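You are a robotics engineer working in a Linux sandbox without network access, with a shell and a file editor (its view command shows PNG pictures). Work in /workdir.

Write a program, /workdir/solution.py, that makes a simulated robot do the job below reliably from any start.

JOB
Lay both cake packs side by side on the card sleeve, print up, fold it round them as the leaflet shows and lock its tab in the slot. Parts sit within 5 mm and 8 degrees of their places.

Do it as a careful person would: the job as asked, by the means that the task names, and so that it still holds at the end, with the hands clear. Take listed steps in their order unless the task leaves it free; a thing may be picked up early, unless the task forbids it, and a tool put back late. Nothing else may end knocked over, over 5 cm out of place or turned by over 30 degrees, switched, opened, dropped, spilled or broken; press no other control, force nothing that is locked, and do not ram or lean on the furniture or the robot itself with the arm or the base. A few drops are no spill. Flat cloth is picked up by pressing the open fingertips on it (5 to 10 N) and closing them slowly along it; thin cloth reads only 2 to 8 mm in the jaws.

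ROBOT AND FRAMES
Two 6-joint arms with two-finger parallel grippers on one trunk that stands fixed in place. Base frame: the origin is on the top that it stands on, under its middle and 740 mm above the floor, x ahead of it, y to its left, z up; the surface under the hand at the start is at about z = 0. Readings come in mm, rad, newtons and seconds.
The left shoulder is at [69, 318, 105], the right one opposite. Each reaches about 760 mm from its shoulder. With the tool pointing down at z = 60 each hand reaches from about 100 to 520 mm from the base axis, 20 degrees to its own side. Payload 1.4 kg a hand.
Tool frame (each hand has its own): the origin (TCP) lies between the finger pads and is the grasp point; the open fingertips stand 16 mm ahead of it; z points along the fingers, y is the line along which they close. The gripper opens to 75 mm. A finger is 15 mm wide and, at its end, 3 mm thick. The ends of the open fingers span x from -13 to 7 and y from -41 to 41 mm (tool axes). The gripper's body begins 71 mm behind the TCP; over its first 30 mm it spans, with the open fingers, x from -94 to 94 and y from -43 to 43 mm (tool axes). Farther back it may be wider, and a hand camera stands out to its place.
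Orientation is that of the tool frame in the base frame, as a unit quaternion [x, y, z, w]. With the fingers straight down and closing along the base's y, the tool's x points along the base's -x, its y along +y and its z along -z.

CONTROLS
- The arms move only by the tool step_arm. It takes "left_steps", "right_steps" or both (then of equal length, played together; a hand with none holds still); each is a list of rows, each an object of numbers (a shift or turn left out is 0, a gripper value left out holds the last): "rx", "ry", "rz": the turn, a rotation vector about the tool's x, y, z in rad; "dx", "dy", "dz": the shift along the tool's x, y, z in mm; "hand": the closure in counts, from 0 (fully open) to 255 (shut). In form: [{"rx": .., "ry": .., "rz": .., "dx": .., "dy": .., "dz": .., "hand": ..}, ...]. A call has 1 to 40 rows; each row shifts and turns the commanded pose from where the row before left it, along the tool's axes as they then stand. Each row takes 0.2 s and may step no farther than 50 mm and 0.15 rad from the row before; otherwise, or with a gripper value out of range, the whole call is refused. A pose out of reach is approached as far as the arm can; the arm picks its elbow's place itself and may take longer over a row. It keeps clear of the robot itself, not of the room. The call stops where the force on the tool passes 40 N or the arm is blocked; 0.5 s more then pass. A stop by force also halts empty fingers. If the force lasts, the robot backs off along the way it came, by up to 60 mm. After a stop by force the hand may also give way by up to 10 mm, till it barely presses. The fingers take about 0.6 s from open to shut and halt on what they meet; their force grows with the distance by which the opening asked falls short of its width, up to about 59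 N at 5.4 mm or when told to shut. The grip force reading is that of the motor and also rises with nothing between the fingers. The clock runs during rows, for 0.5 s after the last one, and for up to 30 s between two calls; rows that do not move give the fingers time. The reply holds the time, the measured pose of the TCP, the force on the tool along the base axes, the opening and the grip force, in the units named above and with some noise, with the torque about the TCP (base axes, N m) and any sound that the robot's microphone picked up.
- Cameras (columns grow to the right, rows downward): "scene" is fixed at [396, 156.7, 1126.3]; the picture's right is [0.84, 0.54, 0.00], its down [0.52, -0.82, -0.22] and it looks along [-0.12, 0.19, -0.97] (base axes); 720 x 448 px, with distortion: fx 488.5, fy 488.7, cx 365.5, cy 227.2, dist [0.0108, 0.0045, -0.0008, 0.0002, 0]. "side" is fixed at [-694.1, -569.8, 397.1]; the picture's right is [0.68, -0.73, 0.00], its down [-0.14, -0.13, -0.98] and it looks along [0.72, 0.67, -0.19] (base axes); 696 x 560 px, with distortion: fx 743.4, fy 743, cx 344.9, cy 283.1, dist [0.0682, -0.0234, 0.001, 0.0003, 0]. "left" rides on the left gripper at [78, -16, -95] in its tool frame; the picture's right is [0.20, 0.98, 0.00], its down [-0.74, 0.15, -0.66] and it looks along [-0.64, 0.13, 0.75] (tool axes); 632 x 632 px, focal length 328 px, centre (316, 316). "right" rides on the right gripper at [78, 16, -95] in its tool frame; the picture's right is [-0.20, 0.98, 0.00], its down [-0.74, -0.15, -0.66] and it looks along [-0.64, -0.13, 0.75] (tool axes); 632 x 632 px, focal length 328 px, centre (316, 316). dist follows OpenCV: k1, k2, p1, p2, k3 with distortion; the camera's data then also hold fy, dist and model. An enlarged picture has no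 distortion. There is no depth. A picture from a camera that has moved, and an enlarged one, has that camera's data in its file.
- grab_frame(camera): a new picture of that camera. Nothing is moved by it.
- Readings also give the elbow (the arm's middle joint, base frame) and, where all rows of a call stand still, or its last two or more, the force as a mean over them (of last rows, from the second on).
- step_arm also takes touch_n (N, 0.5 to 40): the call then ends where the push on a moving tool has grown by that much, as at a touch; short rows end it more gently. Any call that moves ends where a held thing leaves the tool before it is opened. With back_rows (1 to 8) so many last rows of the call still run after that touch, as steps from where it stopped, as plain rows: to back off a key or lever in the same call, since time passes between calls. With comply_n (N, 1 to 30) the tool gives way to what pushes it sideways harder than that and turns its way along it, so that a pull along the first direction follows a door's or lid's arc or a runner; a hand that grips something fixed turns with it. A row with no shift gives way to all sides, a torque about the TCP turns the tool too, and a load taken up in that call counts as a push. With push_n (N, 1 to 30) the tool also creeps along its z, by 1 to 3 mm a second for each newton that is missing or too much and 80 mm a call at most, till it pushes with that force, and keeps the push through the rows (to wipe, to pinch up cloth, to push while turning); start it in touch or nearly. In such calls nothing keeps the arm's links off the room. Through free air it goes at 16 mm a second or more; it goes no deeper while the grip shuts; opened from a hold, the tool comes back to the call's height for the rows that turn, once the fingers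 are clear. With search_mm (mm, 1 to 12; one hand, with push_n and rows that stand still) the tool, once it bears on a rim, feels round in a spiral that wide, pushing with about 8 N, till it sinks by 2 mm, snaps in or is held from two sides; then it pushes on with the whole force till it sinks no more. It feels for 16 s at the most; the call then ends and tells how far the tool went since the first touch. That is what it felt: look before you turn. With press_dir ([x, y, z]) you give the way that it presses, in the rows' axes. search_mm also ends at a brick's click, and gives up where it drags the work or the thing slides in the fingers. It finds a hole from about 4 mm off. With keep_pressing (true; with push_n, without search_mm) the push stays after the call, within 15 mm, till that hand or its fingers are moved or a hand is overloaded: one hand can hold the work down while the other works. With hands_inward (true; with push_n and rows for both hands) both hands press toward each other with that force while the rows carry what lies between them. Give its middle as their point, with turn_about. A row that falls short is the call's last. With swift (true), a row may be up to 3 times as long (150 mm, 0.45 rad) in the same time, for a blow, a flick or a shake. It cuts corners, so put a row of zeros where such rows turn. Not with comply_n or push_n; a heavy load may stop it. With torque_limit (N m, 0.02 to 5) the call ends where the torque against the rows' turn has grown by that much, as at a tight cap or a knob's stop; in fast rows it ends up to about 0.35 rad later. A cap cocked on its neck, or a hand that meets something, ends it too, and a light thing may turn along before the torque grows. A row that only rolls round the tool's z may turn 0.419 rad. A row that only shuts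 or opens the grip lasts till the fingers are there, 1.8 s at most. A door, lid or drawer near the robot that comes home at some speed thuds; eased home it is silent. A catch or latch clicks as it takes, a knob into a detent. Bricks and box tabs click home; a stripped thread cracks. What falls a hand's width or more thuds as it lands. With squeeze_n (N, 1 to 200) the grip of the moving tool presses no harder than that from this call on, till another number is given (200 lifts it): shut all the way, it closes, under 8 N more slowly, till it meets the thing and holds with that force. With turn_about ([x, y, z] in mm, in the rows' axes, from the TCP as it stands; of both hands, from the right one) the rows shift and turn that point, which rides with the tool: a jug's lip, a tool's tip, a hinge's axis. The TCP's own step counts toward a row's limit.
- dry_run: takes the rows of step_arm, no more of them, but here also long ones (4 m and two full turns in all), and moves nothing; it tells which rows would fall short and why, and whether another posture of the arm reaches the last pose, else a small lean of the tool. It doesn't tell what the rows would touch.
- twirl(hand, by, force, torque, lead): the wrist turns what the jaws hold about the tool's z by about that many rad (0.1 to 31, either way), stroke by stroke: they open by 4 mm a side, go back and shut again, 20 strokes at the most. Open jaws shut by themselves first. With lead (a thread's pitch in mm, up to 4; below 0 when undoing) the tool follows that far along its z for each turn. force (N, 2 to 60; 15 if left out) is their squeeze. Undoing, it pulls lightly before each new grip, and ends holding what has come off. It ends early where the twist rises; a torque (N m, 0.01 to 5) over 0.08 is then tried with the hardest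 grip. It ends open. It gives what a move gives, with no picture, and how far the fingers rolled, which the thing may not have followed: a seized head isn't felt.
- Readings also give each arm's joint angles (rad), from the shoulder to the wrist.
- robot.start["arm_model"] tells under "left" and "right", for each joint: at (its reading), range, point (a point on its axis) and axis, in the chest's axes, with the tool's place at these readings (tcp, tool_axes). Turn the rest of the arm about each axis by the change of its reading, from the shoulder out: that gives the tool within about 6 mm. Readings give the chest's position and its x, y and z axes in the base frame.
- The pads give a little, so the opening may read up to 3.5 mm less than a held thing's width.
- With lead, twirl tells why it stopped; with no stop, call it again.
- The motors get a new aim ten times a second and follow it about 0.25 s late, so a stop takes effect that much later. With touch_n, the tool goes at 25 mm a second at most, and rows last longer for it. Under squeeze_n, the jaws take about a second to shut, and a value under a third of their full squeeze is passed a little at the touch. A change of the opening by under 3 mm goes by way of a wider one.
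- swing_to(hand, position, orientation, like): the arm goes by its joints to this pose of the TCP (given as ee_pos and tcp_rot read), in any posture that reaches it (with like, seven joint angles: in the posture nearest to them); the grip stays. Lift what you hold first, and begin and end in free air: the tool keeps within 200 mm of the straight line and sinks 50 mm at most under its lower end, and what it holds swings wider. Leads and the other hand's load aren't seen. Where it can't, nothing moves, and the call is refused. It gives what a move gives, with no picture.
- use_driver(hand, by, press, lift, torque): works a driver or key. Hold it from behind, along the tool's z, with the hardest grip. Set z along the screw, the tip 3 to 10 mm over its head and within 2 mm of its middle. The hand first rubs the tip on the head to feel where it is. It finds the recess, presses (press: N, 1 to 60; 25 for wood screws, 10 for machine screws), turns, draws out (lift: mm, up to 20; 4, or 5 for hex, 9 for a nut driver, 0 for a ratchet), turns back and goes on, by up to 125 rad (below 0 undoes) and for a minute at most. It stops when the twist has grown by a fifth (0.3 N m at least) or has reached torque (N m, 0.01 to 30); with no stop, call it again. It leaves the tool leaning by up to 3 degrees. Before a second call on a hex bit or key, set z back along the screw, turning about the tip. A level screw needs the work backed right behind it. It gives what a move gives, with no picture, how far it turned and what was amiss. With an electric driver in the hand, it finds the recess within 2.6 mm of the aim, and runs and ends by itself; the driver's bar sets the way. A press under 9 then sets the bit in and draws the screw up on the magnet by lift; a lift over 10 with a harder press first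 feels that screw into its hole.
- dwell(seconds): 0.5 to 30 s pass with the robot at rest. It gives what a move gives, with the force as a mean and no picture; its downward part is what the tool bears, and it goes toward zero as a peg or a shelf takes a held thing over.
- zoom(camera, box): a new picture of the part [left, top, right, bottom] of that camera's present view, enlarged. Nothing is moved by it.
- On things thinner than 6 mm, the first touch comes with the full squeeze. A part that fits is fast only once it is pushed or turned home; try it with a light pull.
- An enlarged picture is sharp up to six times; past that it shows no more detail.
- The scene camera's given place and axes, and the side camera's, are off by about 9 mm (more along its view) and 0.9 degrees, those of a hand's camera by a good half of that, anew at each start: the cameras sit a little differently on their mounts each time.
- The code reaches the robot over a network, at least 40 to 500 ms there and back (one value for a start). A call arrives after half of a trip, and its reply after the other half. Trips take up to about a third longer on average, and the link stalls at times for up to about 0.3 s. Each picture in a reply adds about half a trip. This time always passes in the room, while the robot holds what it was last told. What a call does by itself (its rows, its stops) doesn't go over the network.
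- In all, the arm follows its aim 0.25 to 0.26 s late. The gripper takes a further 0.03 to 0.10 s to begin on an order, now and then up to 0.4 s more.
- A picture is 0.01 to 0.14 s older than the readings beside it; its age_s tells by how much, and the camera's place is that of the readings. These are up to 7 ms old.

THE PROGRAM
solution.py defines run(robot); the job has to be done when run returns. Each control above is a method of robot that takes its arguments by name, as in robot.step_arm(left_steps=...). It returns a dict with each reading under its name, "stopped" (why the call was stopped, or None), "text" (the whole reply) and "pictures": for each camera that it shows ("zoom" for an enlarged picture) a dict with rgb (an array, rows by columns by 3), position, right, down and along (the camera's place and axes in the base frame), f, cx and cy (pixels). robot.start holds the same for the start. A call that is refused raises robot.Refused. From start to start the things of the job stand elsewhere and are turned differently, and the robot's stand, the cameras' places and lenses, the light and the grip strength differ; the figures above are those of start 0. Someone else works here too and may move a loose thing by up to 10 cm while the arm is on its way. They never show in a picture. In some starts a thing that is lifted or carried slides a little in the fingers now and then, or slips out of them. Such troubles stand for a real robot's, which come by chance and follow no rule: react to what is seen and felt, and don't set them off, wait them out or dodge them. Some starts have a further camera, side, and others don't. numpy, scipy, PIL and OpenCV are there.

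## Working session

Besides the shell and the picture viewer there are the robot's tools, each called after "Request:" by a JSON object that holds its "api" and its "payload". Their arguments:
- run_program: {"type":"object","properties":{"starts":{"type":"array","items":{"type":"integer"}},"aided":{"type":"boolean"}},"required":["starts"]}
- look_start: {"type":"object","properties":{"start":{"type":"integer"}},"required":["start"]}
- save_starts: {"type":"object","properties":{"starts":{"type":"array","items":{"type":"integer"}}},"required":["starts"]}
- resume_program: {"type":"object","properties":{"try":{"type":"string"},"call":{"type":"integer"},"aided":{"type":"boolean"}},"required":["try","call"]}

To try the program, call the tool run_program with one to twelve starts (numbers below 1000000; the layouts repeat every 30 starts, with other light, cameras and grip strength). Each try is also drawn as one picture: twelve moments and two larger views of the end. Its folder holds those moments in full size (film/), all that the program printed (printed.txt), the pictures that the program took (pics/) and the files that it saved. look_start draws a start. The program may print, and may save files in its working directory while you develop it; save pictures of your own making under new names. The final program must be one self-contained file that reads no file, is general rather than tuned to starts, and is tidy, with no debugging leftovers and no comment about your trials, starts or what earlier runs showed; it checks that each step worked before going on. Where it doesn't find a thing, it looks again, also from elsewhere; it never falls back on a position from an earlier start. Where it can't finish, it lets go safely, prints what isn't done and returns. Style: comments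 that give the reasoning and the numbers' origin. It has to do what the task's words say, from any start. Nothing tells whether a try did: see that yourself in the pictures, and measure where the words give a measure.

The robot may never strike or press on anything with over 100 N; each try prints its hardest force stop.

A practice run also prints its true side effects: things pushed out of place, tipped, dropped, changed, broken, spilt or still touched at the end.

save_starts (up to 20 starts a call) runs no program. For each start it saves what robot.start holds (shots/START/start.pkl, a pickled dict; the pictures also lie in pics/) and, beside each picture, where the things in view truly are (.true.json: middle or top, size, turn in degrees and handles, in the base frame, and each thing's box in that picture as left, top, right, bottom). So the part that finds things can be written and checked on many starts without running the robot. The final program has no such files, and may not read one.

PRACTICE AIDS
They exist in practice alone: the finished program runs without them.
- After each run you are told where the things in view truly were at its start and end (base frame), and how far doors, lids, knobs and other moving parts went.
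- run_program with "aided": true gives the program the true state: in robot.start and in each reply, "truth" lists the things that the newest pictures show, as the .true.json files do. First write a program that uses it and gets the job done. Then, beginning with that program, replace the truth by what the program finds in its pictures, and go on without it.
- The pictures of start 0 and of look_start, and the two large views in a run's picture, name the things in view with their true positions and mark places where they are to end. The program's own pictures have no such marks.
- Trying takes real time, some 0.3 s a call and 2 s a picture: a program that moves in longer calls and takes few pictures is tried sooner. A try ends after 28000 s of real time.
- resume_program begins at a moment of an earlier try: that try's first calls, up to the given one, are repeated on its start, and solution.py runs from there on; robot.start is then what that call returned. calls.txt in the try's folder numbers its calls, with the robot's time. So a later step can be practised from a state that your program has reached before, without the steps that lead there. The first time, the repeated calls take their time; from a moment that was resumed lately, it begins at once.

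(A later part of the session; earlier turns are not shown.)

View /workdir/runs/037_start0/film.png

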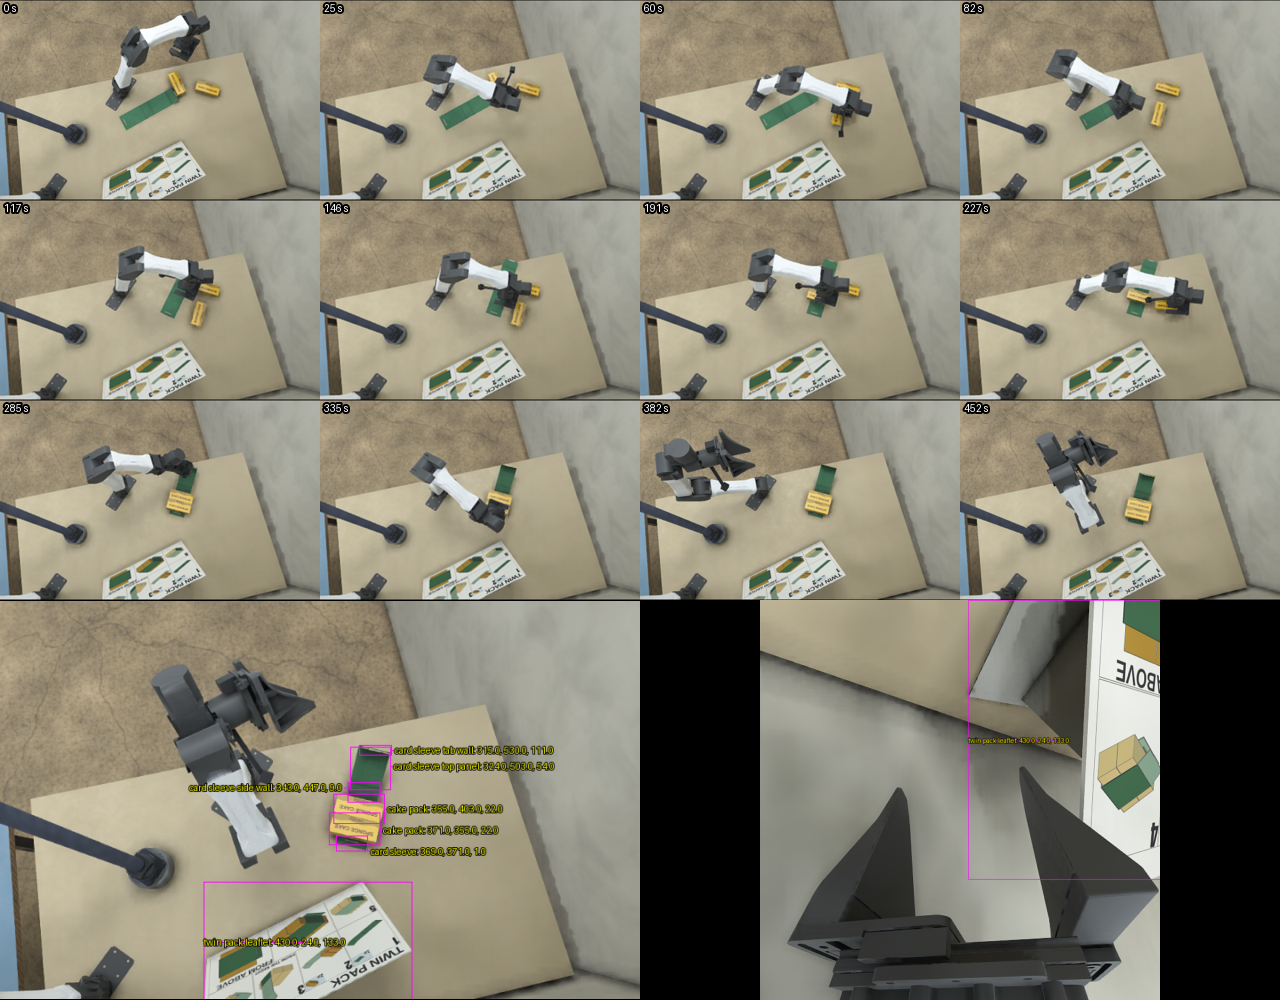

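```bash
cd /workdir; ls; wc -l src/*.py; cat src/a_geometry.py src/b_things.py
```

```text
__pycache__
bak
dev
pics
runs
shots
solution.py
src
start0
view
  160 src/a_geometry.py
  261 src/b_things.py
  361 src/c_belief.py
  298 src/d_plans.py
  107 src/e_motion.py
  251 src/f_cell.py
  421 src/g_job.py
 1859 total
"""Twin pack: lay two cake packs on a card sleeve, fold it round them and lock its tab.

One arm does the job:
  1. find table, leaflet, sleeve and packs, and calibrate the arm on them with its camera;
  2. slide the sleeve to where the hand has room for the whole fold;
  3. lay the packs on the base panel and close the gap between them;
  4. pinch the tab wall and crease the hinges, so that the card stays curled;
  5. push the curled card over the packs and steer the tab into its slot.

Lengths are in mm and poses are 4 x 4 matrices; most functions take whole arrays of them.
"""
import cv2
import numpy as np
from scipy.ndimage import map_coordinates
from scipy.sparse import coo_matrix
from scipy.sparse.csgraph import dijkstra
from scipy.spatial.transform import Rotation


class Setback(Exception):
    """A step did not come off. It may be tried again after a new look."""


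# ------------------------------------------------------------------------------ geometry

X, Y, Z = range(3)
rad, inv, norm = np.radians, np.linalg.inv, np.linalg.norm


def shift(x=0.0, y=0.0, z=0.0):
    x, y, z = np.broadcast_arrays(x, y, z)
    T = np.zeros(x.shape + (4, 4)) + np.eye(4)
    T[..., X, 3], T[..., Y, 3], T[..., Z, 3] = x, y, z
    return T


def turn(axis, angle):
    T = np.zeros(np.shape(angle) + (4, 4)) + np.eye(4)
    i, j = (axis + 1) % 3, (axis + 2) % 3
    T[..., i, i] = T[..., j, j] = np.cos(angle)
    T[..., j, i] = np.sin(angle)
    T[..., i, j] = -T[..., j, i]
    return T


def flat(spot):
    """The pose on the table for [x, y, yaw]."""
    spot = np.asarray(spot, float)
    return shift(spot[..., 0], spot[..., 1]) @ turn(Z, spot[..., 2])


def spot_of(T):
    return np.stack([T[..., X, 3], T[..., Y, 3], np.arctan2(T[..., Y, X], T[..., X, X])], -1)


def pose(v):
    """The pose for [x, y, z, rotation vector]."""
    T = shift(v[..., 0], v[..., 1], v[..., 2])
    R = Rotation.from_rotvec(v[..., 3:].reshape(-1, 3)).as_matrix()
    T[..., :3, :3] = R.reshape(v.shape[:-1] + (3, 3))
    return T


def vector_of(T):
    return np.r_[T[:3, 3], Rotation.from_matrix(T[:3, :3]).as_rotvec()]


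def placed(T, points):
    """Points (n x 3) given in the frames T, in the frame that T is given in."""
    return np.asarray(points, float) @ np.swapaxes(T[..., :3, :3], -1, -2) + T[..., None, :3, 3]


def wrapped(angle, period=2 * np.pi):
    return (angle + period / 2) % period - period / 2


def grid(*axes):
    return np.stack(np.meshgrid(*axes, indexing='ij'), -1).reshape(-1, len(axes)).astype(float)


def box_distance(points, half):
    """Signed distance from a box round the origin with these half sizes."""
    d = np.abs(points) - half
    return norm(np.maximum(d, 0), axis=-1) + np.minimum(d.max(-1), 0)


def straight(A, B, step=15.0, angle=0.1):
    """Poses along the straight way from A (left out) to B."""
    v = vector_of(inv(A) @ B)
    n = int(max(norm(v[:3]) / step, norm(v[3:]) / angle)) + 1
    return A @ pose(np.arange(1, n + 1)[:, None] / n * v)


def search(score, middle, spread, rounds=40, crowd=150):
    """The best point of a rugged score, by differential evolution."""
    rng = np.random.default_rng(0)
    x = middle + rng.normal(size=(4 * crowd, len(middle))) * spread
    x[0] = middle
    s = score(x)
    keep = np.argsort(-s)[:crowd]
    x, s = x[keep], s[keep]
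    for _ in range(rounds):
        good = x[np.argsort(-s)[rng.integers(crowd // 8, size=crowd)]]
        a, b = x[rng.integers(crowd, size=(2, crowd))]
        trial = x + rng.uniform(0.3, 0.9, (crowd, 1)) * (good - x + a - b)
        t = score(trial)
        better = t > s
        x[better], s[better] = trial[better], t[better]
    return x[s.argmax()], s.max()


# ------------------------------------------------------------------------------- the arm

# Link lengths and joint ranges are those of robot.start['arm_model'], whose third joint is
# fixed and is left out. side is +1 for the left arm and -1 for the right one.
JOINT_LOW = np.array([-2.583, -1.536, 0.035, -1.536, 0.035, -2.059])
JOINT_HIGH = np.array([3.019, 2.059, 3.054, 1.536, 3.107, 2.059])
WRIST_TO_TOOL = turn(Y, np.pi / 2) @ shift(44, 0, 166.3)
TIP = 16.0      # the fingertips stand this far ahead of the TCP
OPEN = 75.0


def arm_base(side):
    return np.array([60.0, 300.0 * side])


def links(q, side):
    """The frames of upper arm, forearm, wrist and tool."""
    q = np.moveaxis(q, -1, 0)
    upper = shift(*arm_base(side), 105) @ turn(Z, -side * q[0]) @ shift(20) @ turn(Y, q[1])
    fore = upper @ shift(z=264) @ turn(Y, q[2] - np.pi / 2)
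    wrist = fore @ shift(245, 0, 60) @ turn(Y, q[3])
    tool = wrist @ shift(74) @ turn(Z, side * (q[4] - np.pi / 2)) @ turn(X, -side * q[5])
    return upper, fore, wrist, tool @ WRIST_TO_TOOL


def joints_for(tool, side):
    """The joint angles, elbow up, for a pose of the tool; nan where it is out of reach."""
    T = shift(*-arm_base(side), -105) @ tool @ inv(WRIST_TO_TOOL)
    swing = np.arctan2(T[..., Y, 3], T[..., X, 3])
    T = turn(Z, -swing) @ T
    yaw = np.arcsin(np.clip(T[..., Y, X], -1, 1))
    pitch = wrapped(np.arctan2(-T[..., Z, X], T[..., X, X]) - np.pi / 2) + np.pi / 2
    rest = turn(Z, -yaw) @ turn(Y, -pitch) @ T
    roll = np.arctan2(rest[..., Z, Y], rest[..., Y, Y])
    out, up = T[..., X, 3] - 20 - 74 * np.cos(pitch), T[..., Z, 3] + 74 * np.sin(pitch)
    a, b, c = 264, np.hypot(245, 60), np.hypot(out, up)
    with np.errstate(invalid='ignore'):
        shoulder = np.arctan2(out, up) - np.arccos((a * a + c * c - b * b) / (2 * a * c))
        elbow = np.arccos((c * c - a * a - b * b) / (2 * a * b)) + np.arctan2(60, 245)
    return np.stack([-side * swing, shoulder, elbow, pitch - shoulder - elbow + np.pi / 2,
                     np.pi / 2 + side * yaw, -side * roll], -1)


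def slack(q):
    """How far (rad) the joints are from the ends of their ranges."""
    room = np.minimum(q - JOINT_LOW, JOINT_HIGH - q)
    # A nearly stretched elbow turns small errors of reach into large ones of angle.
    room[..., 2] -= 0.6 * (q[..., 2] < np.pi / 2)
    return np.nan_to_num(room.min(-1), nan=-9.0)


# ---------------------------------------------------------------------------- the things

# The sleeve's frame lies under the middle of its base panel, with x toward the hinges.
# Its panels are base, side wall, top and tab wall; all sizes are measured on the parts.
PANELS = np.array([121.0, 43.6, 106.9, 41.0])
CARD_WIDTH, CARD = 80.0, 2.0
FLAT_FOLDS = rad([0.0, 0.0, 20.0])      # the tab wall comes slightly raised
SLEEVE_ENDS = (-60.5, 252.0)
SLOT, TAB = -46.5, 3.0                  # the 4 mm slot's middle, and the tab's length
PACK = np.array([120.0, 50.0, 40.0])
PACK_PLACES = np.array([32.5, -17.5])   # touching, between the side wall and the slot

# Sleeve and packs as six boxes, and the thing (0 sleeve, 1 and 2 packs) that each belongs to.
BOX_HALF = np.array([[length, CARD_WIDTH, CARD] for length in PANELS] + [PACK, PACK]) / 2
BOX_THING = np.array([0, 0, 0, 0, 1, 2])
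GREEN, YELLOW = 0, 1
BOX_COLOUR = np.minimum(BOX_THING, YELLOW)
CORNERS = grid([-1, 1], [-1, 1], [-1, 1])

# The leaflet is a 420 x 306 mm sheet that leans at 60 degrees; its stand reaches 193 mm back.
# Its frame lies at the middle of the lower edge, with y pointing to the back.
LEAFLET_FACE = turn(X, rad(60))
LEAFLET_CORNERS = np.array([[-210, 0, 0], [210, 0, 0], [210, 306, 0], [-210, 306, 0]])
# Spots of the print (across, up the sheet) that are green, yellow and blank.
LEAFLET_PRINT = (
    [(90, 42), (165, 42), (90, 90), (165, 90), (127, 67), (-25, 93), (-59, 51), (-66, 88),
     (12, 97), (-152, 194), (-180, 183), (-124, 206), (165, 213), (-179, 64), (73, 181)],
    [(110, 110), (155, 110), (110, 21), (155, 21), (1, 51), (-25, 44), (28, 60), (-75, 197),
     (-17, 261)],
    [(58, 70), (195, 77), (-152, 140), (-52, 155), (141, 158), (-159, 233), (41, 246),
     (-152, 22), (41, 291), (141, 255), (35, 20), (-105, 110)])


def panel_frames(folds):
    """The middles of the four panels in the sleeve's frame, for three hinge angles."""
    T = shift(np.zeros(folds.shape[:-1]), 0, CARD / 2)
    frames = [T]
    for i in range(3):
        T = T @ shift(PANELS[i] / 2) @ turn(Y, -folds[..., i]) @ shift(PANELS[i + 1] / 2)
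        frames.append(T)
    return np.stack(frames, -3)


def leaflet_distance(points, leaflet):
    """Distance from the wedge that the leaflet and its stand take up."""
    x, y, z = np.moveaxis(placed(inv(flat(leaflet)), points), -1, 0)
    beside = np.abs(x) - 210
    before = np.maximum(np.maximum(z * 0.5 - y * 0.866, y - 193), z - 265)
    return np.where((beside > 0) & (before > 0), np.hypot(beside, before),
                    np.maximum(beside, before))


# ------------------------------------------------------------------------------ pictures

class Picture:
    """A camera's picture, its lens and its colours as they differ from the table's."""

    def __init__(self, data):
        self.given = shift(*data['position'])
        axes = np.array([data['right'], data['down'], data['along']]).T
        self.given[:3, :3] = Rotation.from_matrix(axes).as_matrix()
        self.focal = np.array([data['f'], data.get('fy') or data['f']])
        self.centre = np.array([data['cx'], data['cy']]) - 0.5
        self.distortion = np.zeros(5) if data.get('dist') is None else np.array(data['dist'])
        self.rgb = np.asarray(data['rgb'], np.float32)
        self.size = np.array(self.rgb.shape[1::-1])

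    def pixels(self, camera, points):
        """Where points show when the camera has this pose; far outside if behind it."""
        P = placed(inv(camera), points)
        depth = P[..., Z]
        x, y = (np.clip(P[..., i] / np.maximum(depth, 1), -2, 2) for i in (X, Y))
        k1, k2, p1, p2, k3 = self.distortion
        r2 = x * x + y * y
        g = 1 + r2 * (k1 + r2 * (k2 + r2 * k3))
        uv = np.stack([x * g + 2 * p1 * x * y + p2 * (r2 + 2 * x * x),
                       y * g + 2 * p2 * x * y + p1 * (r2 + 2 * y * y)], -1)
        return np.where(((depth > 10) & (r2 < 2.2))[..., None], uv * self.focal + self.centre, -999)

    def shows(self, uv, border=0):
        return ((uv >= border) & (uv <= self.size - 1 - border)).all(-1)

    def at(self, image, uv, outside=False):
        ij = np.clip(np.rint(uv).astype(int), 0, self.size - 1)
        return np.where(self.shows(uv), image[ij[..., 1], ij[..., 0]], outside)

    def sort_colours(self, camera, table_points):
        """Colour ratios don't change with shade, and the table's take out the camera's cast."""
        red, green, blue = cv2.split(cv2.GaussianBlur(self.rgb, (0, 0), 0.8) + 4)
        maps = np.log(green / red), np.log(green / blue), (red + green + blue) / 3
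        uv = self.pixels(camera, table_points)
        u, v, light = (self.at(m, uv) for m in maps)
        beige = (u > -0.25) & (u < 0.08) & (v > 0.08) & (v < 0.36) & (light > 45)
        if beige.sum() < 10:
            raise Setback('the picture shows no table')
        beige &= light > 0.75 * np.median(light[beige])
        u0, v0, light0 = (np.median(m[beige]) for m in (u, v, light))
        u, v, self.light = maps[0] - u0, maps[1] - v0, maps[2] / light0
        # Against the table the card has u = 0.5, a pack v = 0.3 to 0.9, the floor u = -0.08.
        self.hue = np.stack([u, v])
        self.mask = np.stack([(u > 0.3) & (v > -0.15), (v > 0.27) & (u < 0.12)])
        # The robot's parts are dark; so are the card's cut edges, but those are thin.
        dark = (self.light < np.where(v < -0.04, 0.5, 0.3)) & ~self.mask.any(0)
        self.dark = cv2.morphologyEx(dark.astype(np.uint8), cv2.MORPH_OPEN, np.ones((5, 5))) > 0
        # These are linear in the share that a thing has of a pixel, so they don't shift edges.
        red, green, blue = cv2.split(self.rgb)
        self.tint = np.stack([green - np.exp(u0) * red, green - np.exp(v0) * blue]) / light0
        return self

    def blot(self, camera, outline):
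        """A mask of what a flat or convex thing with these corners covers."""
        mask = np.zeros(self.light.shape, np.uint8)
        between = np.linspace(0, 1, 12)[:, None, None, None]
        points = between * outline[:, None] + (1 - between) * outline
        uv = self.pixels(camera, points.reshape(-1, 3))
        uv = uv[uv[:, 0] > -999]
        if len(uv):
            cv2.fillConvexPoly(mask, cv2.convexHull(uv.astype(np.int32)), 1)
        return mask > 0


def on_table(xy, height=0.0):
    return np.concatenate([xy, np.full(xy.shape[:-1] + (1,), height)], -1)


def softened(mask, pixels=1.5):
    return cv2.GaussianBlur(mask.astype(np.float32), (0, 0), pixels)


def leaflet_blot(picture, camera, leaflet):
    return picture.blot(camera, placed(flat(leaflet) @ LEAFLET_FACE, LEAFLET_CORNERS))


def gripper_blot(picture, mount, width):
    """A mask of what the fingers and the gripper's body hide from the hand's camera."""
    finger = np.array([[x, y, z] for back, thick, z in ((-7, 4, 17), (-66, 26, -48))
                       for x in (back, 8) for y in (-1, thick)]) + [0, width / 2, 0]
    parts = finger, finger * [1, -1, 1], grid([-92, 12], [-72, 72], [-62, -75])
    return np.any([picture.blot(mount, part) for part in parts], 0)


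def find_leaflet(picture, camera, near=None):
    """The leaflet's spot, by its print, and the share of the print that matches there."""
    u, v = picture.hue
    green, yellow = picture.mask[GREEN] | (u > 0.25) & (v > -0.12), picture.mask[YELLOW]
    blank = (v < -0.05) & (u < 0.2) & (picture.light > 0.55)
    spots = on_table(np.concatenate(LEAFLET_PRINT).astype(float))
    kinds = np.repeat(range(3), [len(s) for s in LEAFLET_PRINT])

    def scorer(blur):
        maps = [softened(m, blur) for m in (green, yellow, blank)]

        def score(leaflet):
            face = flat(leaflet) @ LEAFLET_FACE
            uv = picture.pixels(camera, placed(face, spots))
            shares = [picture.at(m, uv[:, kinds == k]).mean(-1) for k, m in enumerate(maps)]
            facing = ((camera[:3, 3] - face[:, :3, 3]) * face[:, :3, Z]).sum(-1) > 0
            return np.cbrt(np.prod(shares, 0)) * facing
        return score

    if near is None:
        # Its green drawings lie low on the sheet, so green spots tell where to try.
        xy = grid(np.arange(-650, 750, 24), np.arange(-750, 750, 24))
        xy = xy[picture.at(softened(green, 4), picture.pixels(camera, on_table(xy, 60))) > 0.3]
        yaw = rad(np.arange(0, 360, 6))
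        tried = flat(np.c_[np.repeat(xy, len(yaw), 0), np.tile(yaw, len(xy))])
        tried = spot_of(np.concatenate([tried @ shift(-127, -33), tried @ shift(25, -46)]))
        if not len(tried):
            return np.zeros(3), 0.0
        near = tried[np.argsort(-scorer(4)(tried))[:4]]
    sharp = scorer(1.5)
    return max((search(sharp, spot, [15, 15, 0.08], 20, 60) for spot in np.atleast_2d(near)),
               key=lambda found: found[1])


def table_votes(picture, camera, leaflet, standing):
    """For each pixel, how much it speaks for or against being table."""
    # The floor can be of the table's colour, but a sharp edge parts them. So the table is
    # the smooth beige that reaches in between the things that stand on it.
    u, v = (softened(hue) for hue in picture.hue)
    logs = np.log(cv2.GaussianBlur(picture.rgb, (0, 0), 1.5) + 8)
    slope = np.hypot(*np.gradient(logs, axis=(0, 1))).max(-1)
    sheet = leaflet_blot(picture, camera, leaflet)
    feet = placed(flat(leaflet), LEAFLET_CORNERS[:2])[:, :2]
    sure = picture.blot(camera, on_table(np.r_[feet, standing, [arm_base(1), arm_base(-1), [0, 0]]]))
    beige = (np.abs(u) < 0.1) & (v > -0.08) & (v < 0.14) & ~sheet
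    smooth = beige & (slope < 0.009 + np.median(slope[beige & sure]))
    _, labels = cv2.connectedComponents(cv2.erode(smooth.astype(np.uint8), np.ones((4, 4))))
    seeds = np.bincount(labels[sure], minlength=labels.max() + 1) > 40
    grown = cv2.dilate((seeds[labels] & (labels > 0)).astype(np.uint8), np.ones((9, 9))) > 0
    unsure = picture.dark | picture.mask.any(0) | sheet | (labels > 0)
    return np.where(grown | sure, 1.0, np.where(unsure, 0, -0.3))


class Table:
    """The table top: a rectangle given by the normals of its edges and their offsets."""

    def __init__(self, pictures, camera, leaflet, standing):
        steps = np.arange(-1000, 1000, 8)
        cells, middle, best = on_table(grid(steps, steps)), len(steps) // 2, -np.inf
        # The arm hides a different part in each picture, so the best vote counts.
        votes = np.max([p.at(table_votes(p, camera, leaflet, standing), p.pixels(camera, cells))
                        for p in pictures], 0).astype(np.float32).reshape(len(steps), -1) - 0.03
        for degrees in range(90):
            turned = cv2.warpAffine(votes, cv2.getRotationMatrix2D((middle, middle), -degrees, 1),
                                    votes.shape, borderValue=-0.03)
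            # The mast stands on the table, so the rectangle is grown from the origin.
            ends = [[middle - 15, middle + 15], [middle - 15, middle + 15]]
            for axis in (0, 1) * 3:
                low, high = ends[1 - axis]
                sums = np.cumsum(np.moveaxis(turned, axis, 0)[:, low:high].sum(1))
                ends[axis] = [sums[:middle].argmin() + 1, sums[middle:].argmax() + middle + 1]
            total = turned[slice(*ends[0]), slice(*ends[1])].sum()
            if total > best:
                best, (x, y) = total, (np.array(ends) - middle - 0.5) * 8
                axes = turn(Z, rad(degrees))[:2, :2].T
                self.normals = np.concatenate([axes, -axes])
                self.offsets = np.array([x[1], y[1], -x[0], -y[0]])

    def inside(self, xy):
        """How far points lie inside each of the four edges."""
        return self.offsets - xy[..., :2] @ self.normals.T


def find_oblong(picture, camera, colour, size, ignored):
    """The spot of the best oblong of this colour and size, and the share of it that shows."""
    mask = picture.mask[colour] & ~ignored
    if colour == YELLOW:
        mask = (picture.hue[1] > 0.17) & (picture.hue[0] < 0.1) & ~ignored & (
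            softened(mask, 6) > 0.02)
    bare = (np.abs(picture.hue) < 0.1).all(0) & ~picture.dark & ~ignored
    fill, out = softened(mask) - 0.7 * softened(bare), softened(mask)
    half = np.asarray(size) / 2
    inner = grid(np.linspace(-0.92, 0.92, 14), [-0.75, -0.25, 0.25, 0.75], [1]) * half
    rim = np.r_[grid(np.linspace(-1, 1, 10), [-1, 1], [0]), grid([-1, 1], [-0.6, 0, 0.6], [0])]
    # A tall thing's sides show too, so its rim is looked for that much farther out.
    rim *= half + 5 + 0.4 * half[Z]

    def score(spots):
        T = flat(spots) @ shift(z=half[Z])
        return (picture.at(fill, picture.pixels(camera, placed(T, inner))).mean(-1)
                - 0.5 * picture.at(out, picture.pixels(camera, placed(T, rim))).mean(-1))

    xy = grid(np.arange(-500, 750, 16), np.arange(-850, 850, 16))
    xy = xy[picture.at(out, picture.pixels(camera, on_table(xy, size[Z]))) > 0.5]
    if not len(xy):
        return np.zeros(3), 0.0
    yaw = rad(np.arange(0, 180, 10))
    tried = np.c_[np.repeat(xy, len(yaw), 0), np.tile(yaw, len(xy))]
    return search(score, tried[score(tried).argmax()], [15, 15, 0.1], 20, 60)


def slot_showing(picture, camera, sleeve):
    """How clearly a sleeve at this spot shows a bright slot with green card on both sides."""
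    across = grid(np.arange(-78, -28, 0.5), np.linspace(-14, 14, 9), [CARD])
    uv = picture.pixels(camera, placed(flat(sleeve), across))
    green = picture.at(picture.hue[GREEN], uv).reshape(-1, 9).mean(1)
    beside = np.minimum(green[:-28], green[28:])
    return float((beside - green[14:-14])[beside > 0.3].max(initial=0))
```

```bash
cd /workdir; cat src/c_belief.py
```

```text
# -------------------------------------------------------------------- calibrating by sight

def fingertip(picture, near):
    """The top of the dark finger near this pixel, or None without a plain table behind it."""
    left, top = np.rint(near).astype(int) - 32
    patch = cv2.resize(picture.light[top:top + 64, left:left + 64], None, fx=4, fy=4,
                       interpolation=cv2.INTER_CUBIC)
    behind, finger = np.median(patch[:40]), np.percentile(patch[-60:], 10)
    if behind < 0.6 or finger > 0.55 * behind:
        return None
    rows, columns = np.nonzero(patch < (behind + finger) / 2)
    if rows.min() < 20:
        return None
    apex = np.array([columns[rows < rows.min() + 6].mean(), rows.min()]) / 4 - 0.4 + [left, top]
    around = apex + [[-8, -2], [0, -6], [8, -2]]
    plain = max(np.abs(picture.at(hue, around)).max() for hue in picture.hue) < 0.12
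    return apex if plain and picture.at(picture.dark, apex + [0, 7]) else None


# That top is the corner of the finger's end next to the camera, in the tool's frame.
FINGERTIPS = np.array([[6.3, -39.0, 15.8], [6.3, 39.0, 15.8]])


def first_hit(boxes, eye, points):
    """For rays from the eye through points: the first box met and its colour there, or -1."""
    local = inv(boxes)
    start = placed(local, eye[None])
    ray = placed(local, points) - start + 1e-9
    a, b = (BOX_HALF[:, None] - start) / ray, (-BOX_HALF[:, None] - start) / ray
    enter, leave = np.minimum(a, b), np.maximum(a, b).min(-1)
    face, enter = enter.argmax(-1), enter.max(-1)
    enter[(enter > leave) | (leave < 0)] = np.inf
    box = np.where(np.isfinite(enter.min(0)), enter.argmin(0), -1)
    # The card's cut edges are brown: its long sides, and its two ends where they face the eye.
    ends = np.array([start[0, 0, X] < 0, False, False, start[3, 0, X] > 0, False, False])
    face = np.choose(box.clip(0), face)
    cut = (BOX_COLOUR[box] == GREEN) & ((face == Y) | (face == X) & ends[box])
    return box, np.where(cut | (box < 0), -1, BOX_COLOUR[box])


def edge_points():
    """Rows along the boxes' edges, 4 mm apart: the box, a point and the point 1 mm on."""
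    rows = []
    for box, along, a, b in grid(range(6), range(3), [-1, 1], [-1, 1]).astype(int):
        half = BOX_HALF[box]
        P = np.tile(np.roll([0.0, a, b], along) * half, (int(half[along] / 2), 1))
        P[:, along] = np.linspace(-1, 1, len(P)) * (half[along] - 2.5)
        rows.append(np.c_[np.full(len(P), box), P, P + np.eye(3)[along]])
    return np.concatenate(rows)


EDGES = edge_points()


class Outline:
    """The points of the boxes' edges at which a camera sees their green or yellow end."""

    def __init__(self, picture, camera, boxes, things, blind):
        rows = EDGES[np.isin(BOX_THING[EDGES[:, 0].astype(int)], things)]
        self.box, eye = rows[:, 0].astype(int), camera[:3, 3]
        world = self.points(boxes, rows[:, 1:4])
        uv = picture.pixels(camera, world)
        normal = (picture.pixels(camera, self.points(boxes, rows[:, 4:])) - uv)[:, ::-1] * [1, -1]
        length = norm(normal, axis=-1)
        at = np.flatnonzero(picture.shows(uv, 8) & (length > 0.15) & ~picture.at(blind, uv))
        normal /= np.maximum(length, 1e-9)[:, None]

        def seen(pixels):
            """Whether the box and its colour show this far out from the edge."""
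            size = norm(world[at] - eye, axis=-1, keepdims=True) / picture.focal[0]
            box, colour = first_hit(boxes, eye, world[at] + pixels * size * normal[at] @ camera[:3, :2].T)
            return box == self.box[at], colour == BOX_COLOUR[self.box[at]]

        (box_in, colour_in), (box_out, colour_out) = seen(-0.3), seen(0.3)
        normal[at[colour_out]] *= -1
        at = at[(box_in | box_out) & (colour_in != colour_out)]
        for pixels in -4, -2, 1.5, 3:
            at = at[seen(pixels)[1] == (pixels < 0)]
        self.box, self.local, self.normal = self.box[at], rows[at, 1:4], normal[at]
        self.colour, self.thing = BOX_COLOUR[self.box], BOX_THING[self.box]

    def points(self, boxes, local):
        T = boxes[..., self.box, :3, :]
        return (T[..., :3] * local[:, None]).sum(-1) + T[..., 3]

    def pixels(self, picture, camera, boxes):
        return picture.pixels(camera, self.points(boxes, self.local))

    def measure(self, picture, uv, reach):
        """How far out (pixels) each edge really lies, nan if not found; and which are hidden."""
        steps = np.arange(-reach - 4, reach + 5)
        line = uv[:, None] + steps[:, None] * self.normal[:, None]

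        def along(image):
            return map_coordinates(image, line[..., ::-1].transpose(2, 0, 1), order=1, mode='nearest')

        def runs(values, first, last):
            return np.mean([values[:, k:k + 2 * reach + 1] for k in range(first + 4, last + 5)], 0)

        green = (self.colour == GREEN)[:, None]
        u, v = along(picture.hue[0]), along(picture.hue[1])
        hue = np.where(green, u * (v > -0.15), v * (u < 0.15))
        inside, outside = runs(hue, -3, -2), runs(hue, 2, 3)
        dark = picture.at(picture.dark, line, True)
        clear = runs(dark, -4, 4) == 0
        edge = (inside > np.where(green, 0.25, 0.15)) & (outside < 0.55 * inside) & clear
        steep = (runs(hue, -2, -1) - runs(hue, 1, 2)) * edge / (1 + (steps[4:-4] / reach) ** 2 / 2)
        best = steep.argmax(-1)
        tint = np.where(green, along(picture.tint[GREEN]), along(picture.tint[YELLOW]))
        tint = np.take_along_axis(tint, best[:, None] + np.arange(1, 8), -1)
        high, low = tint[:, :2].mean(-1, keepdims=True), tint[:, -2:].mean(-1, keepdims=True)
        # The share of the thing in the three middle pixels tells where between them it ends.
        share = np.clip((tint[:, 2:-2] - low) / np.maximum(high - low, 1e-3), -0.2, 1.2).sum(-1)
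        found = (steep.max(-1) > 0.06) & ((high - low)[:, 0] > 0.02)
        return np.where(found, best - reach - 1.5 + share, np.nan), ~clear[:, reach]


class Belief:
    """One Kalman filter for the errors of arm and cameras and for the places of the things.

    The hand camera measures things and fingertips in the same picture, so what it leaves
    open (a shift of the whole world) doesn't matter for handling them.
    """
    # The parts of the state and their spreads at first, after the errors stated for this robot.
    PARTS = dict(offsets=rad([2, 2, 2, 4.5, 4.5, 3]),       # of the joints' readings
                 sag=rad([0, 0.15, 0.3, 1.2, 1.2, 0]),      # of the joints, per N m of weight
                 gains=[0.004] * 6,
                 shift=[15] * 3,
                 mount=[4] * 3 + [rad(0.5)] * 3,
                 scene=[8, 8, 12] + [rad(0.7)] * 3,
                 things=[0] * 18,                           # six for each, from its anchor
                 folds=[0, 0, rad(1)],
                 wander=[1.5] * 3 + [rad(0.3)] * 3,         # of the hand; holds only near a posture
                 jitter=[0.2] * 3 + [rad(0.08)] * 3,        # new in each picture
                 swell=[0.3] * 2)                           # of green and yellow outlines, likewise
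    SPREAD = np.concatenate(list(PARTS.values()))
    AT = {name: slice(end - len(part), end) for (name, part), end
          in zip(PARTS.items(), np.cumsum([len(part) for part in PARTS.values()]))}
    FRESH = slice(AT['jitter'].start, None)
    SWELL = np.array([-0.45, -0.8])     # pixels: rounded, shaded edges show a little inside

    def __init__(self, side, middle):
        self.side = side
        self.x, self.P = np.zeros(len(self.SPREAD)), np.diag(self.SPREAD ** 2)
        self.x[self.AT['folds']] = FLAT_FOLDS
        self.anchors = np.array([np.eye(4)] * 3)
        self.held = None
        self.middle = middle    # a posture amid the work, round which the errors are laid out
        self.middle_load = self.weight_torques(middle)

    def weight_torques(self, q):
        """N m on the joints; the masses (kg) are estimates for an arm of this size."""
        frames = links(q, self.side)
        masses = [(1.47, [0, 0, 132]), (0.98, [122, 0, 30]), (0.87, [54, 0, 0]), (0.65, [-44, 0, -106])]
        middles = [placed(T, [at])[..., 0, :] for T, (_, at) in zip(frames, masses)]
        joints = [(T[..., :3, 3], T[..., :3, Y]) for T in frames[:3]]
        joints.append((placed(frames[2], [[74, 0, 0]])[..., 0, :], self.side * frames[2][..., :3, Z]))
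        torques = np.zeros(q.shape)
        for j, (point, axis) in enumerate(joints):
            lever = sum(mass * (middle - point) for (mass, _), middle in zip(masses[j:], middles[j:]))
            torques[..., j + 1] = (np.cross(lever, [0, 0, -9.81e-3]) * axis).sum(-1)
        return torques

    def errors(self, q, x):
        """What has to be added to the joints' readings, and the shift of the whole arm."""
        offsets = x[..., self.AT['offsets']]
        joints = (offsets + x[..., self.AT['sag']] * (self.weight_torques(q) - self.middle_load)
                  + x[..., self.AT['gains']] * (q - self.middle))
        moved = links(self.middle + offsets, self.side)[-1] - links(self.middle, self.side)[-1]
        return joints, shift(*np.moveaxis(x[..., self.AT['shift']] - moved[..., :3, 3], -1, 0))

    def tool(self, q, x=None):
        """The true pose of the tool at these readings of the joints."""
        x = self.x if x is None else x
        joints, moved = self.errors(q, x)
        return moved @ links(q + joints, self.side)[-1] @ pose(x[..., self.AT['wander']])

    def readings_for(self, tool):
        """What the joints read when the tool truly has this pose."""
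        tool = inv(self.errors(self.middle, self.x)[1]) @ tool @ inv(pose(self.x[self.AT['wander']]))
        q = true = joints_for(tool, self.side)
        for _ in range(2):
            q = true - self.errors(np.nan_to_num(q), self.x)[0]
        return q

    def things(self, x=None):
        """The poses of the sleeve and the two packs; that of a held pack in the tool's frame."""
        x = self.x if x is None else x
        return self.anchors @ pose(x[..., self.AT['things']].reshape(x.shape[:-1] + (3, 6)))

    def spots(self):
        return spot_of(self.things())

    def folds(self):
        return self.x[self.AT['folds']]

    def boxes(self, q, x=None):
        x = self.x if x is None else x
        things = self.things(x)
        if self.held:
            things[..., self.held, :, :] = self.tool(q, x) @ things[..., self.held, :, :]
        return np.concatenate([things[..., :1, :, :] @ panel_frames(x[..., self.AT['folds']]),
                               things[..., 1:, :, :] @ shift(z=PACK[Z] / 2)], -3)

    def camera(self, picture, x=None):
        x = self.x if x is None else x
        jitter = pose(x[..., self.AT['jitter']])
        if picture.mount is None:
            return picture.given @ pose(x[..., self.AT['scene']]) @ jitter
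        return self.tool(picture.joints, x) @ jitter @ picture.mount @ pose(x[..., self.AT['mount']])

    def leave(self, distance):
        """The joints move this far (rad), so what held for the last posture fades."""
        at, kept = self.AT['wander'], np.exp(-distance / 1.2)
        self.x[at] *= kept
        self.P[at] *= kept
        self.P[:, at] *= kept
        self.P[at, at] += (1 - kept ** 2) * np.diag(self.SPREAD[at] ** 2)

    def loosen(self, thing, mm, degrees):
        """Allow for a thing having slid and turned on the table by about so much."""
        at = self.AT['things'].start + 6 * thing + np.array([0, 1, 5])
        self.P[at, at] += np.array([mm, mm, rad(degrees)]) ** 2

    def put(self, thing, T, spread=(0,) * 6):
        """Start a thing anew at this pose."""
        at = self.AT['things'].start + 6 * thing + np.arange(6)
        self.anchors[thing], self.x[at] = T, 0
        self.P[at] = self.P[:, at] = 0
        self.P[at, at] = np.square(spread)

    def bend(self, folds, degrees):
        """Start the hinges anew at these angles."""
        at = self.AT['folds']
        self.x[at] = folds
        self.P[at] = self.P[:, at] = 0
        self.P[at, at] = np.eye(3) * rad(degrees) ** 2

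    def pin_world(self):
        """Fix the world's shift and turn on the table, which the hand's camera would let drift."""
        at = [self.AT['offsets'].start, self.AT['shift'].start + X, self.AT['shift'].start + Y]
        self.P = self.P - self.P[:, at] @ np.linalg.solve(self.P[np.ix_(at, at)], self.P[at])
        self.P[at] = self.P[:, at] = 0

    def roots(self):
        """Independent steps of one standard deviation each, as rows."""
        scale = np.sqrt(np.diag(self.P)) + 1e-9
        values, vectors = np.linalg.eigh(self.P / scale / scale[:, None])
        return (vectors * np.sqrt(np.abs(values)) * scale[:, None]).T[values > 1e-9]

    def predict(self, picture, outline, x):
        return outline.pixels(picture, self.camera(picture, x), self.boxes(picture.joints, x))

    def rough_fit(self, picture, outline, roots):
        """The state that lays the outlines on their colours, wherever these lie."""
        uv = self.predict(picture, outline, self.x + np.r_[0 * roots[:1], 0.01 * roots])
        basis, sizes, motions = np.linalg.svd((uv[1:] - uv[0]).reshape(len(roots), -1) / 0.01,
                                              full_matrices=False)
        count = int((sizes / np.sqrt(len(outline.box)) > 1.5).sum())
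        if not count:
            return self.x
        steps = basis[:, :count].T @ roots
        depth = []
        for mask in picture.mask & ~picture.blind:
            mask = cv2.morphologyEx(mask.astype(np.uint8), cv2.MORPH_CLOSE, np.ones((7, 7)))
            depth.append(cv2.distanceTransform(mask, cv2.DIST_L2, 3)
                         - cv2.distanceTransform(1 - mask, cv2.DIST_L2, 3))
        some = slice(None, None, len(outline.box) // 120 + 1)
        green, normal = outline.colour[some] == GREEN, outline.normal[some]
        hidden = picture.dark | picture.blind

        def scorer(width):
            def level(at):
                value = np.where(green, picture.at(depth[GREEN], at), picture.at(depth[YELLOW], at))
                return np.tanh(value / width) * ~picture.at(hidden, at, True)

            def score(z):
                at = self.predict(picture, outline, self.x + z @ steps)[:, some]
                fit = 1.4 * level(at - normal * width) - level(at + normal * width)
                return 40 * fit.mean(-1) - 0.5 * (z ** 2).sum(-1)
            return score

        wide = sizes[0] / np.sqrt(len(outline.box))
        z = search(scorer(np.clip(wide / 3, 4, 10)), np.zeros(count), 1.0, 30, 20 * min(count, 6))[0]
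        near = np.minimum(6 * np.sqrt(len(outline.box)) / sizes[:count], 1)
        return self.x + search(scorer(4), z, near, 15, 48)[0] @ steps

    def fit(self, picture, things):
        """The state and covariance after this picture, and each thing's edges: found, expected."""
        roots, x = self.roots(), self.x

        def outline_at(x):
            return Outline(picture, self.camera(picture, x), self.boxes(picture.joints, x),
                           things, picture.blind)

        outline = outline_at(x)
        if len(outline.box) > 10:
            x = self.rough_fit(picture, outline, roots)
        z = np.linalg.lstsq(roots.T, x - self.x, rcond=None)[0]
        for reach in (9, 5, 3):
            outline = outline_at(x)
            uv = self.predict(picture, outline, x)
            out, hidden = outline.measure(picture, uv, reach)
            found = np.isfinite(out)
            seen = uv + np.nan_to_num(out)[:, None] * outline.normal
            for _ in range(3):
                near = x + np.r_[0 * roots[:1], 1e-3 * roots]
                off = ((self.predict(picture, outline, near) - seen) * outline.normal).sum(-1)
                off += (near[:, self.AT['swell']] + self.SWELL)[:, outline.colour]
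                slopes = (off[1:] - off[0]) / 1e-3
                # Edges are good to about 0.7 pixels; those much farther off are something else.
                weights = found / 0.7 ** 2 / (1 + (off[0] / (reach / 3)) ** 2) ** 2
                normal = np.eye(len(z)) + (slopes * weights) @ slopes.T
                z = np.linalg.solve(normal, (slopes * weights) @ (z @ slopes - off[0]))
                x = self.x + z @ roots
        good = found & (np.abs(off[0]) < 2.0)
        counts = [np.bincount(outline.thing[kept], minlength=3) for kept in (good, good | ~hidden)]
        return x, roots.T @ np.linalg.solve(normal, roots), *counts

    def see_fingertips(self, picture):
        def predict(x):
            return picture.pixels(picture.mount @ pose(x[..., self.AT['mount']]), FINGERTIPS)

        for i in range(2):
            uv = predict(self.x + np.r_[[0 * self.x], 1e-4 * np.eye(len(self.x))])[:, i]
            seen = fingertip(picture, uv[0])
            if seen is not None:
                self.correct(seen - uv[0], (uv[1:] - uv[0]).T / 1e-4, 1.2)

    def correct(self, surprise, slopes, spread):
        """A plain Kalman step, left out if the surprise is beyond belief."""
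        S = slopes @ self.P @ slopes.T + spread ** 2 * np.eye(len(surprise))
        if surprise @ np.linalg.solve(S, surprise) < 20:
            gain = self.P @ slopes.T @ inv(S)
            self.x, self.P = self.x + gain @ surprise, self.P - gain @ S @ gain.T

    def see(self, picture, things=(0, 1, 2)):
        """Take a picture in. Returns the things that it shows well, and those that it belies."""
        x, P, found, expected = self.fit(picture, things)
        for thing in things:
            if expected[thing] > 12 and found[thing] < 0.8 * expected[thing] and thing != self.held:
                # Someone may have moved it by up to 10 cm. Believe that if it fits far better.
                before = self.P.copy()
                self.loosen(thing, 50, 20)
                moved = self.fit(picture, things)
                if (moved[2][thing] > max(1.25 * found[thing], 0.7 * moved[3][thing], 20)
                        and moved[2].sum() > found.sum() + 8):
                    x, P, found, expected = moved
                else:
                    self.P = before
        shown = {t for t in things if found[t] > max(0.6 * expected[t], 15)}
        belied = {t for t in things if expected[t] > 25 and found[t] < 0.45 * expected[t]}
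        if shown and belied:
            return self.see(picture, [t for t in things if t not in belied])[0], belied
        if shown:
            self.x, self.P = x, P
            self.x[self.FRESH] = self.P[self.FRESH] = self.P[:, self.FRESH] = 0
            self.P[self.FRESH, self.FRESH] = np.diag(self.SPREAD[self.FRESH] ** 2)
        return shown, belied
```

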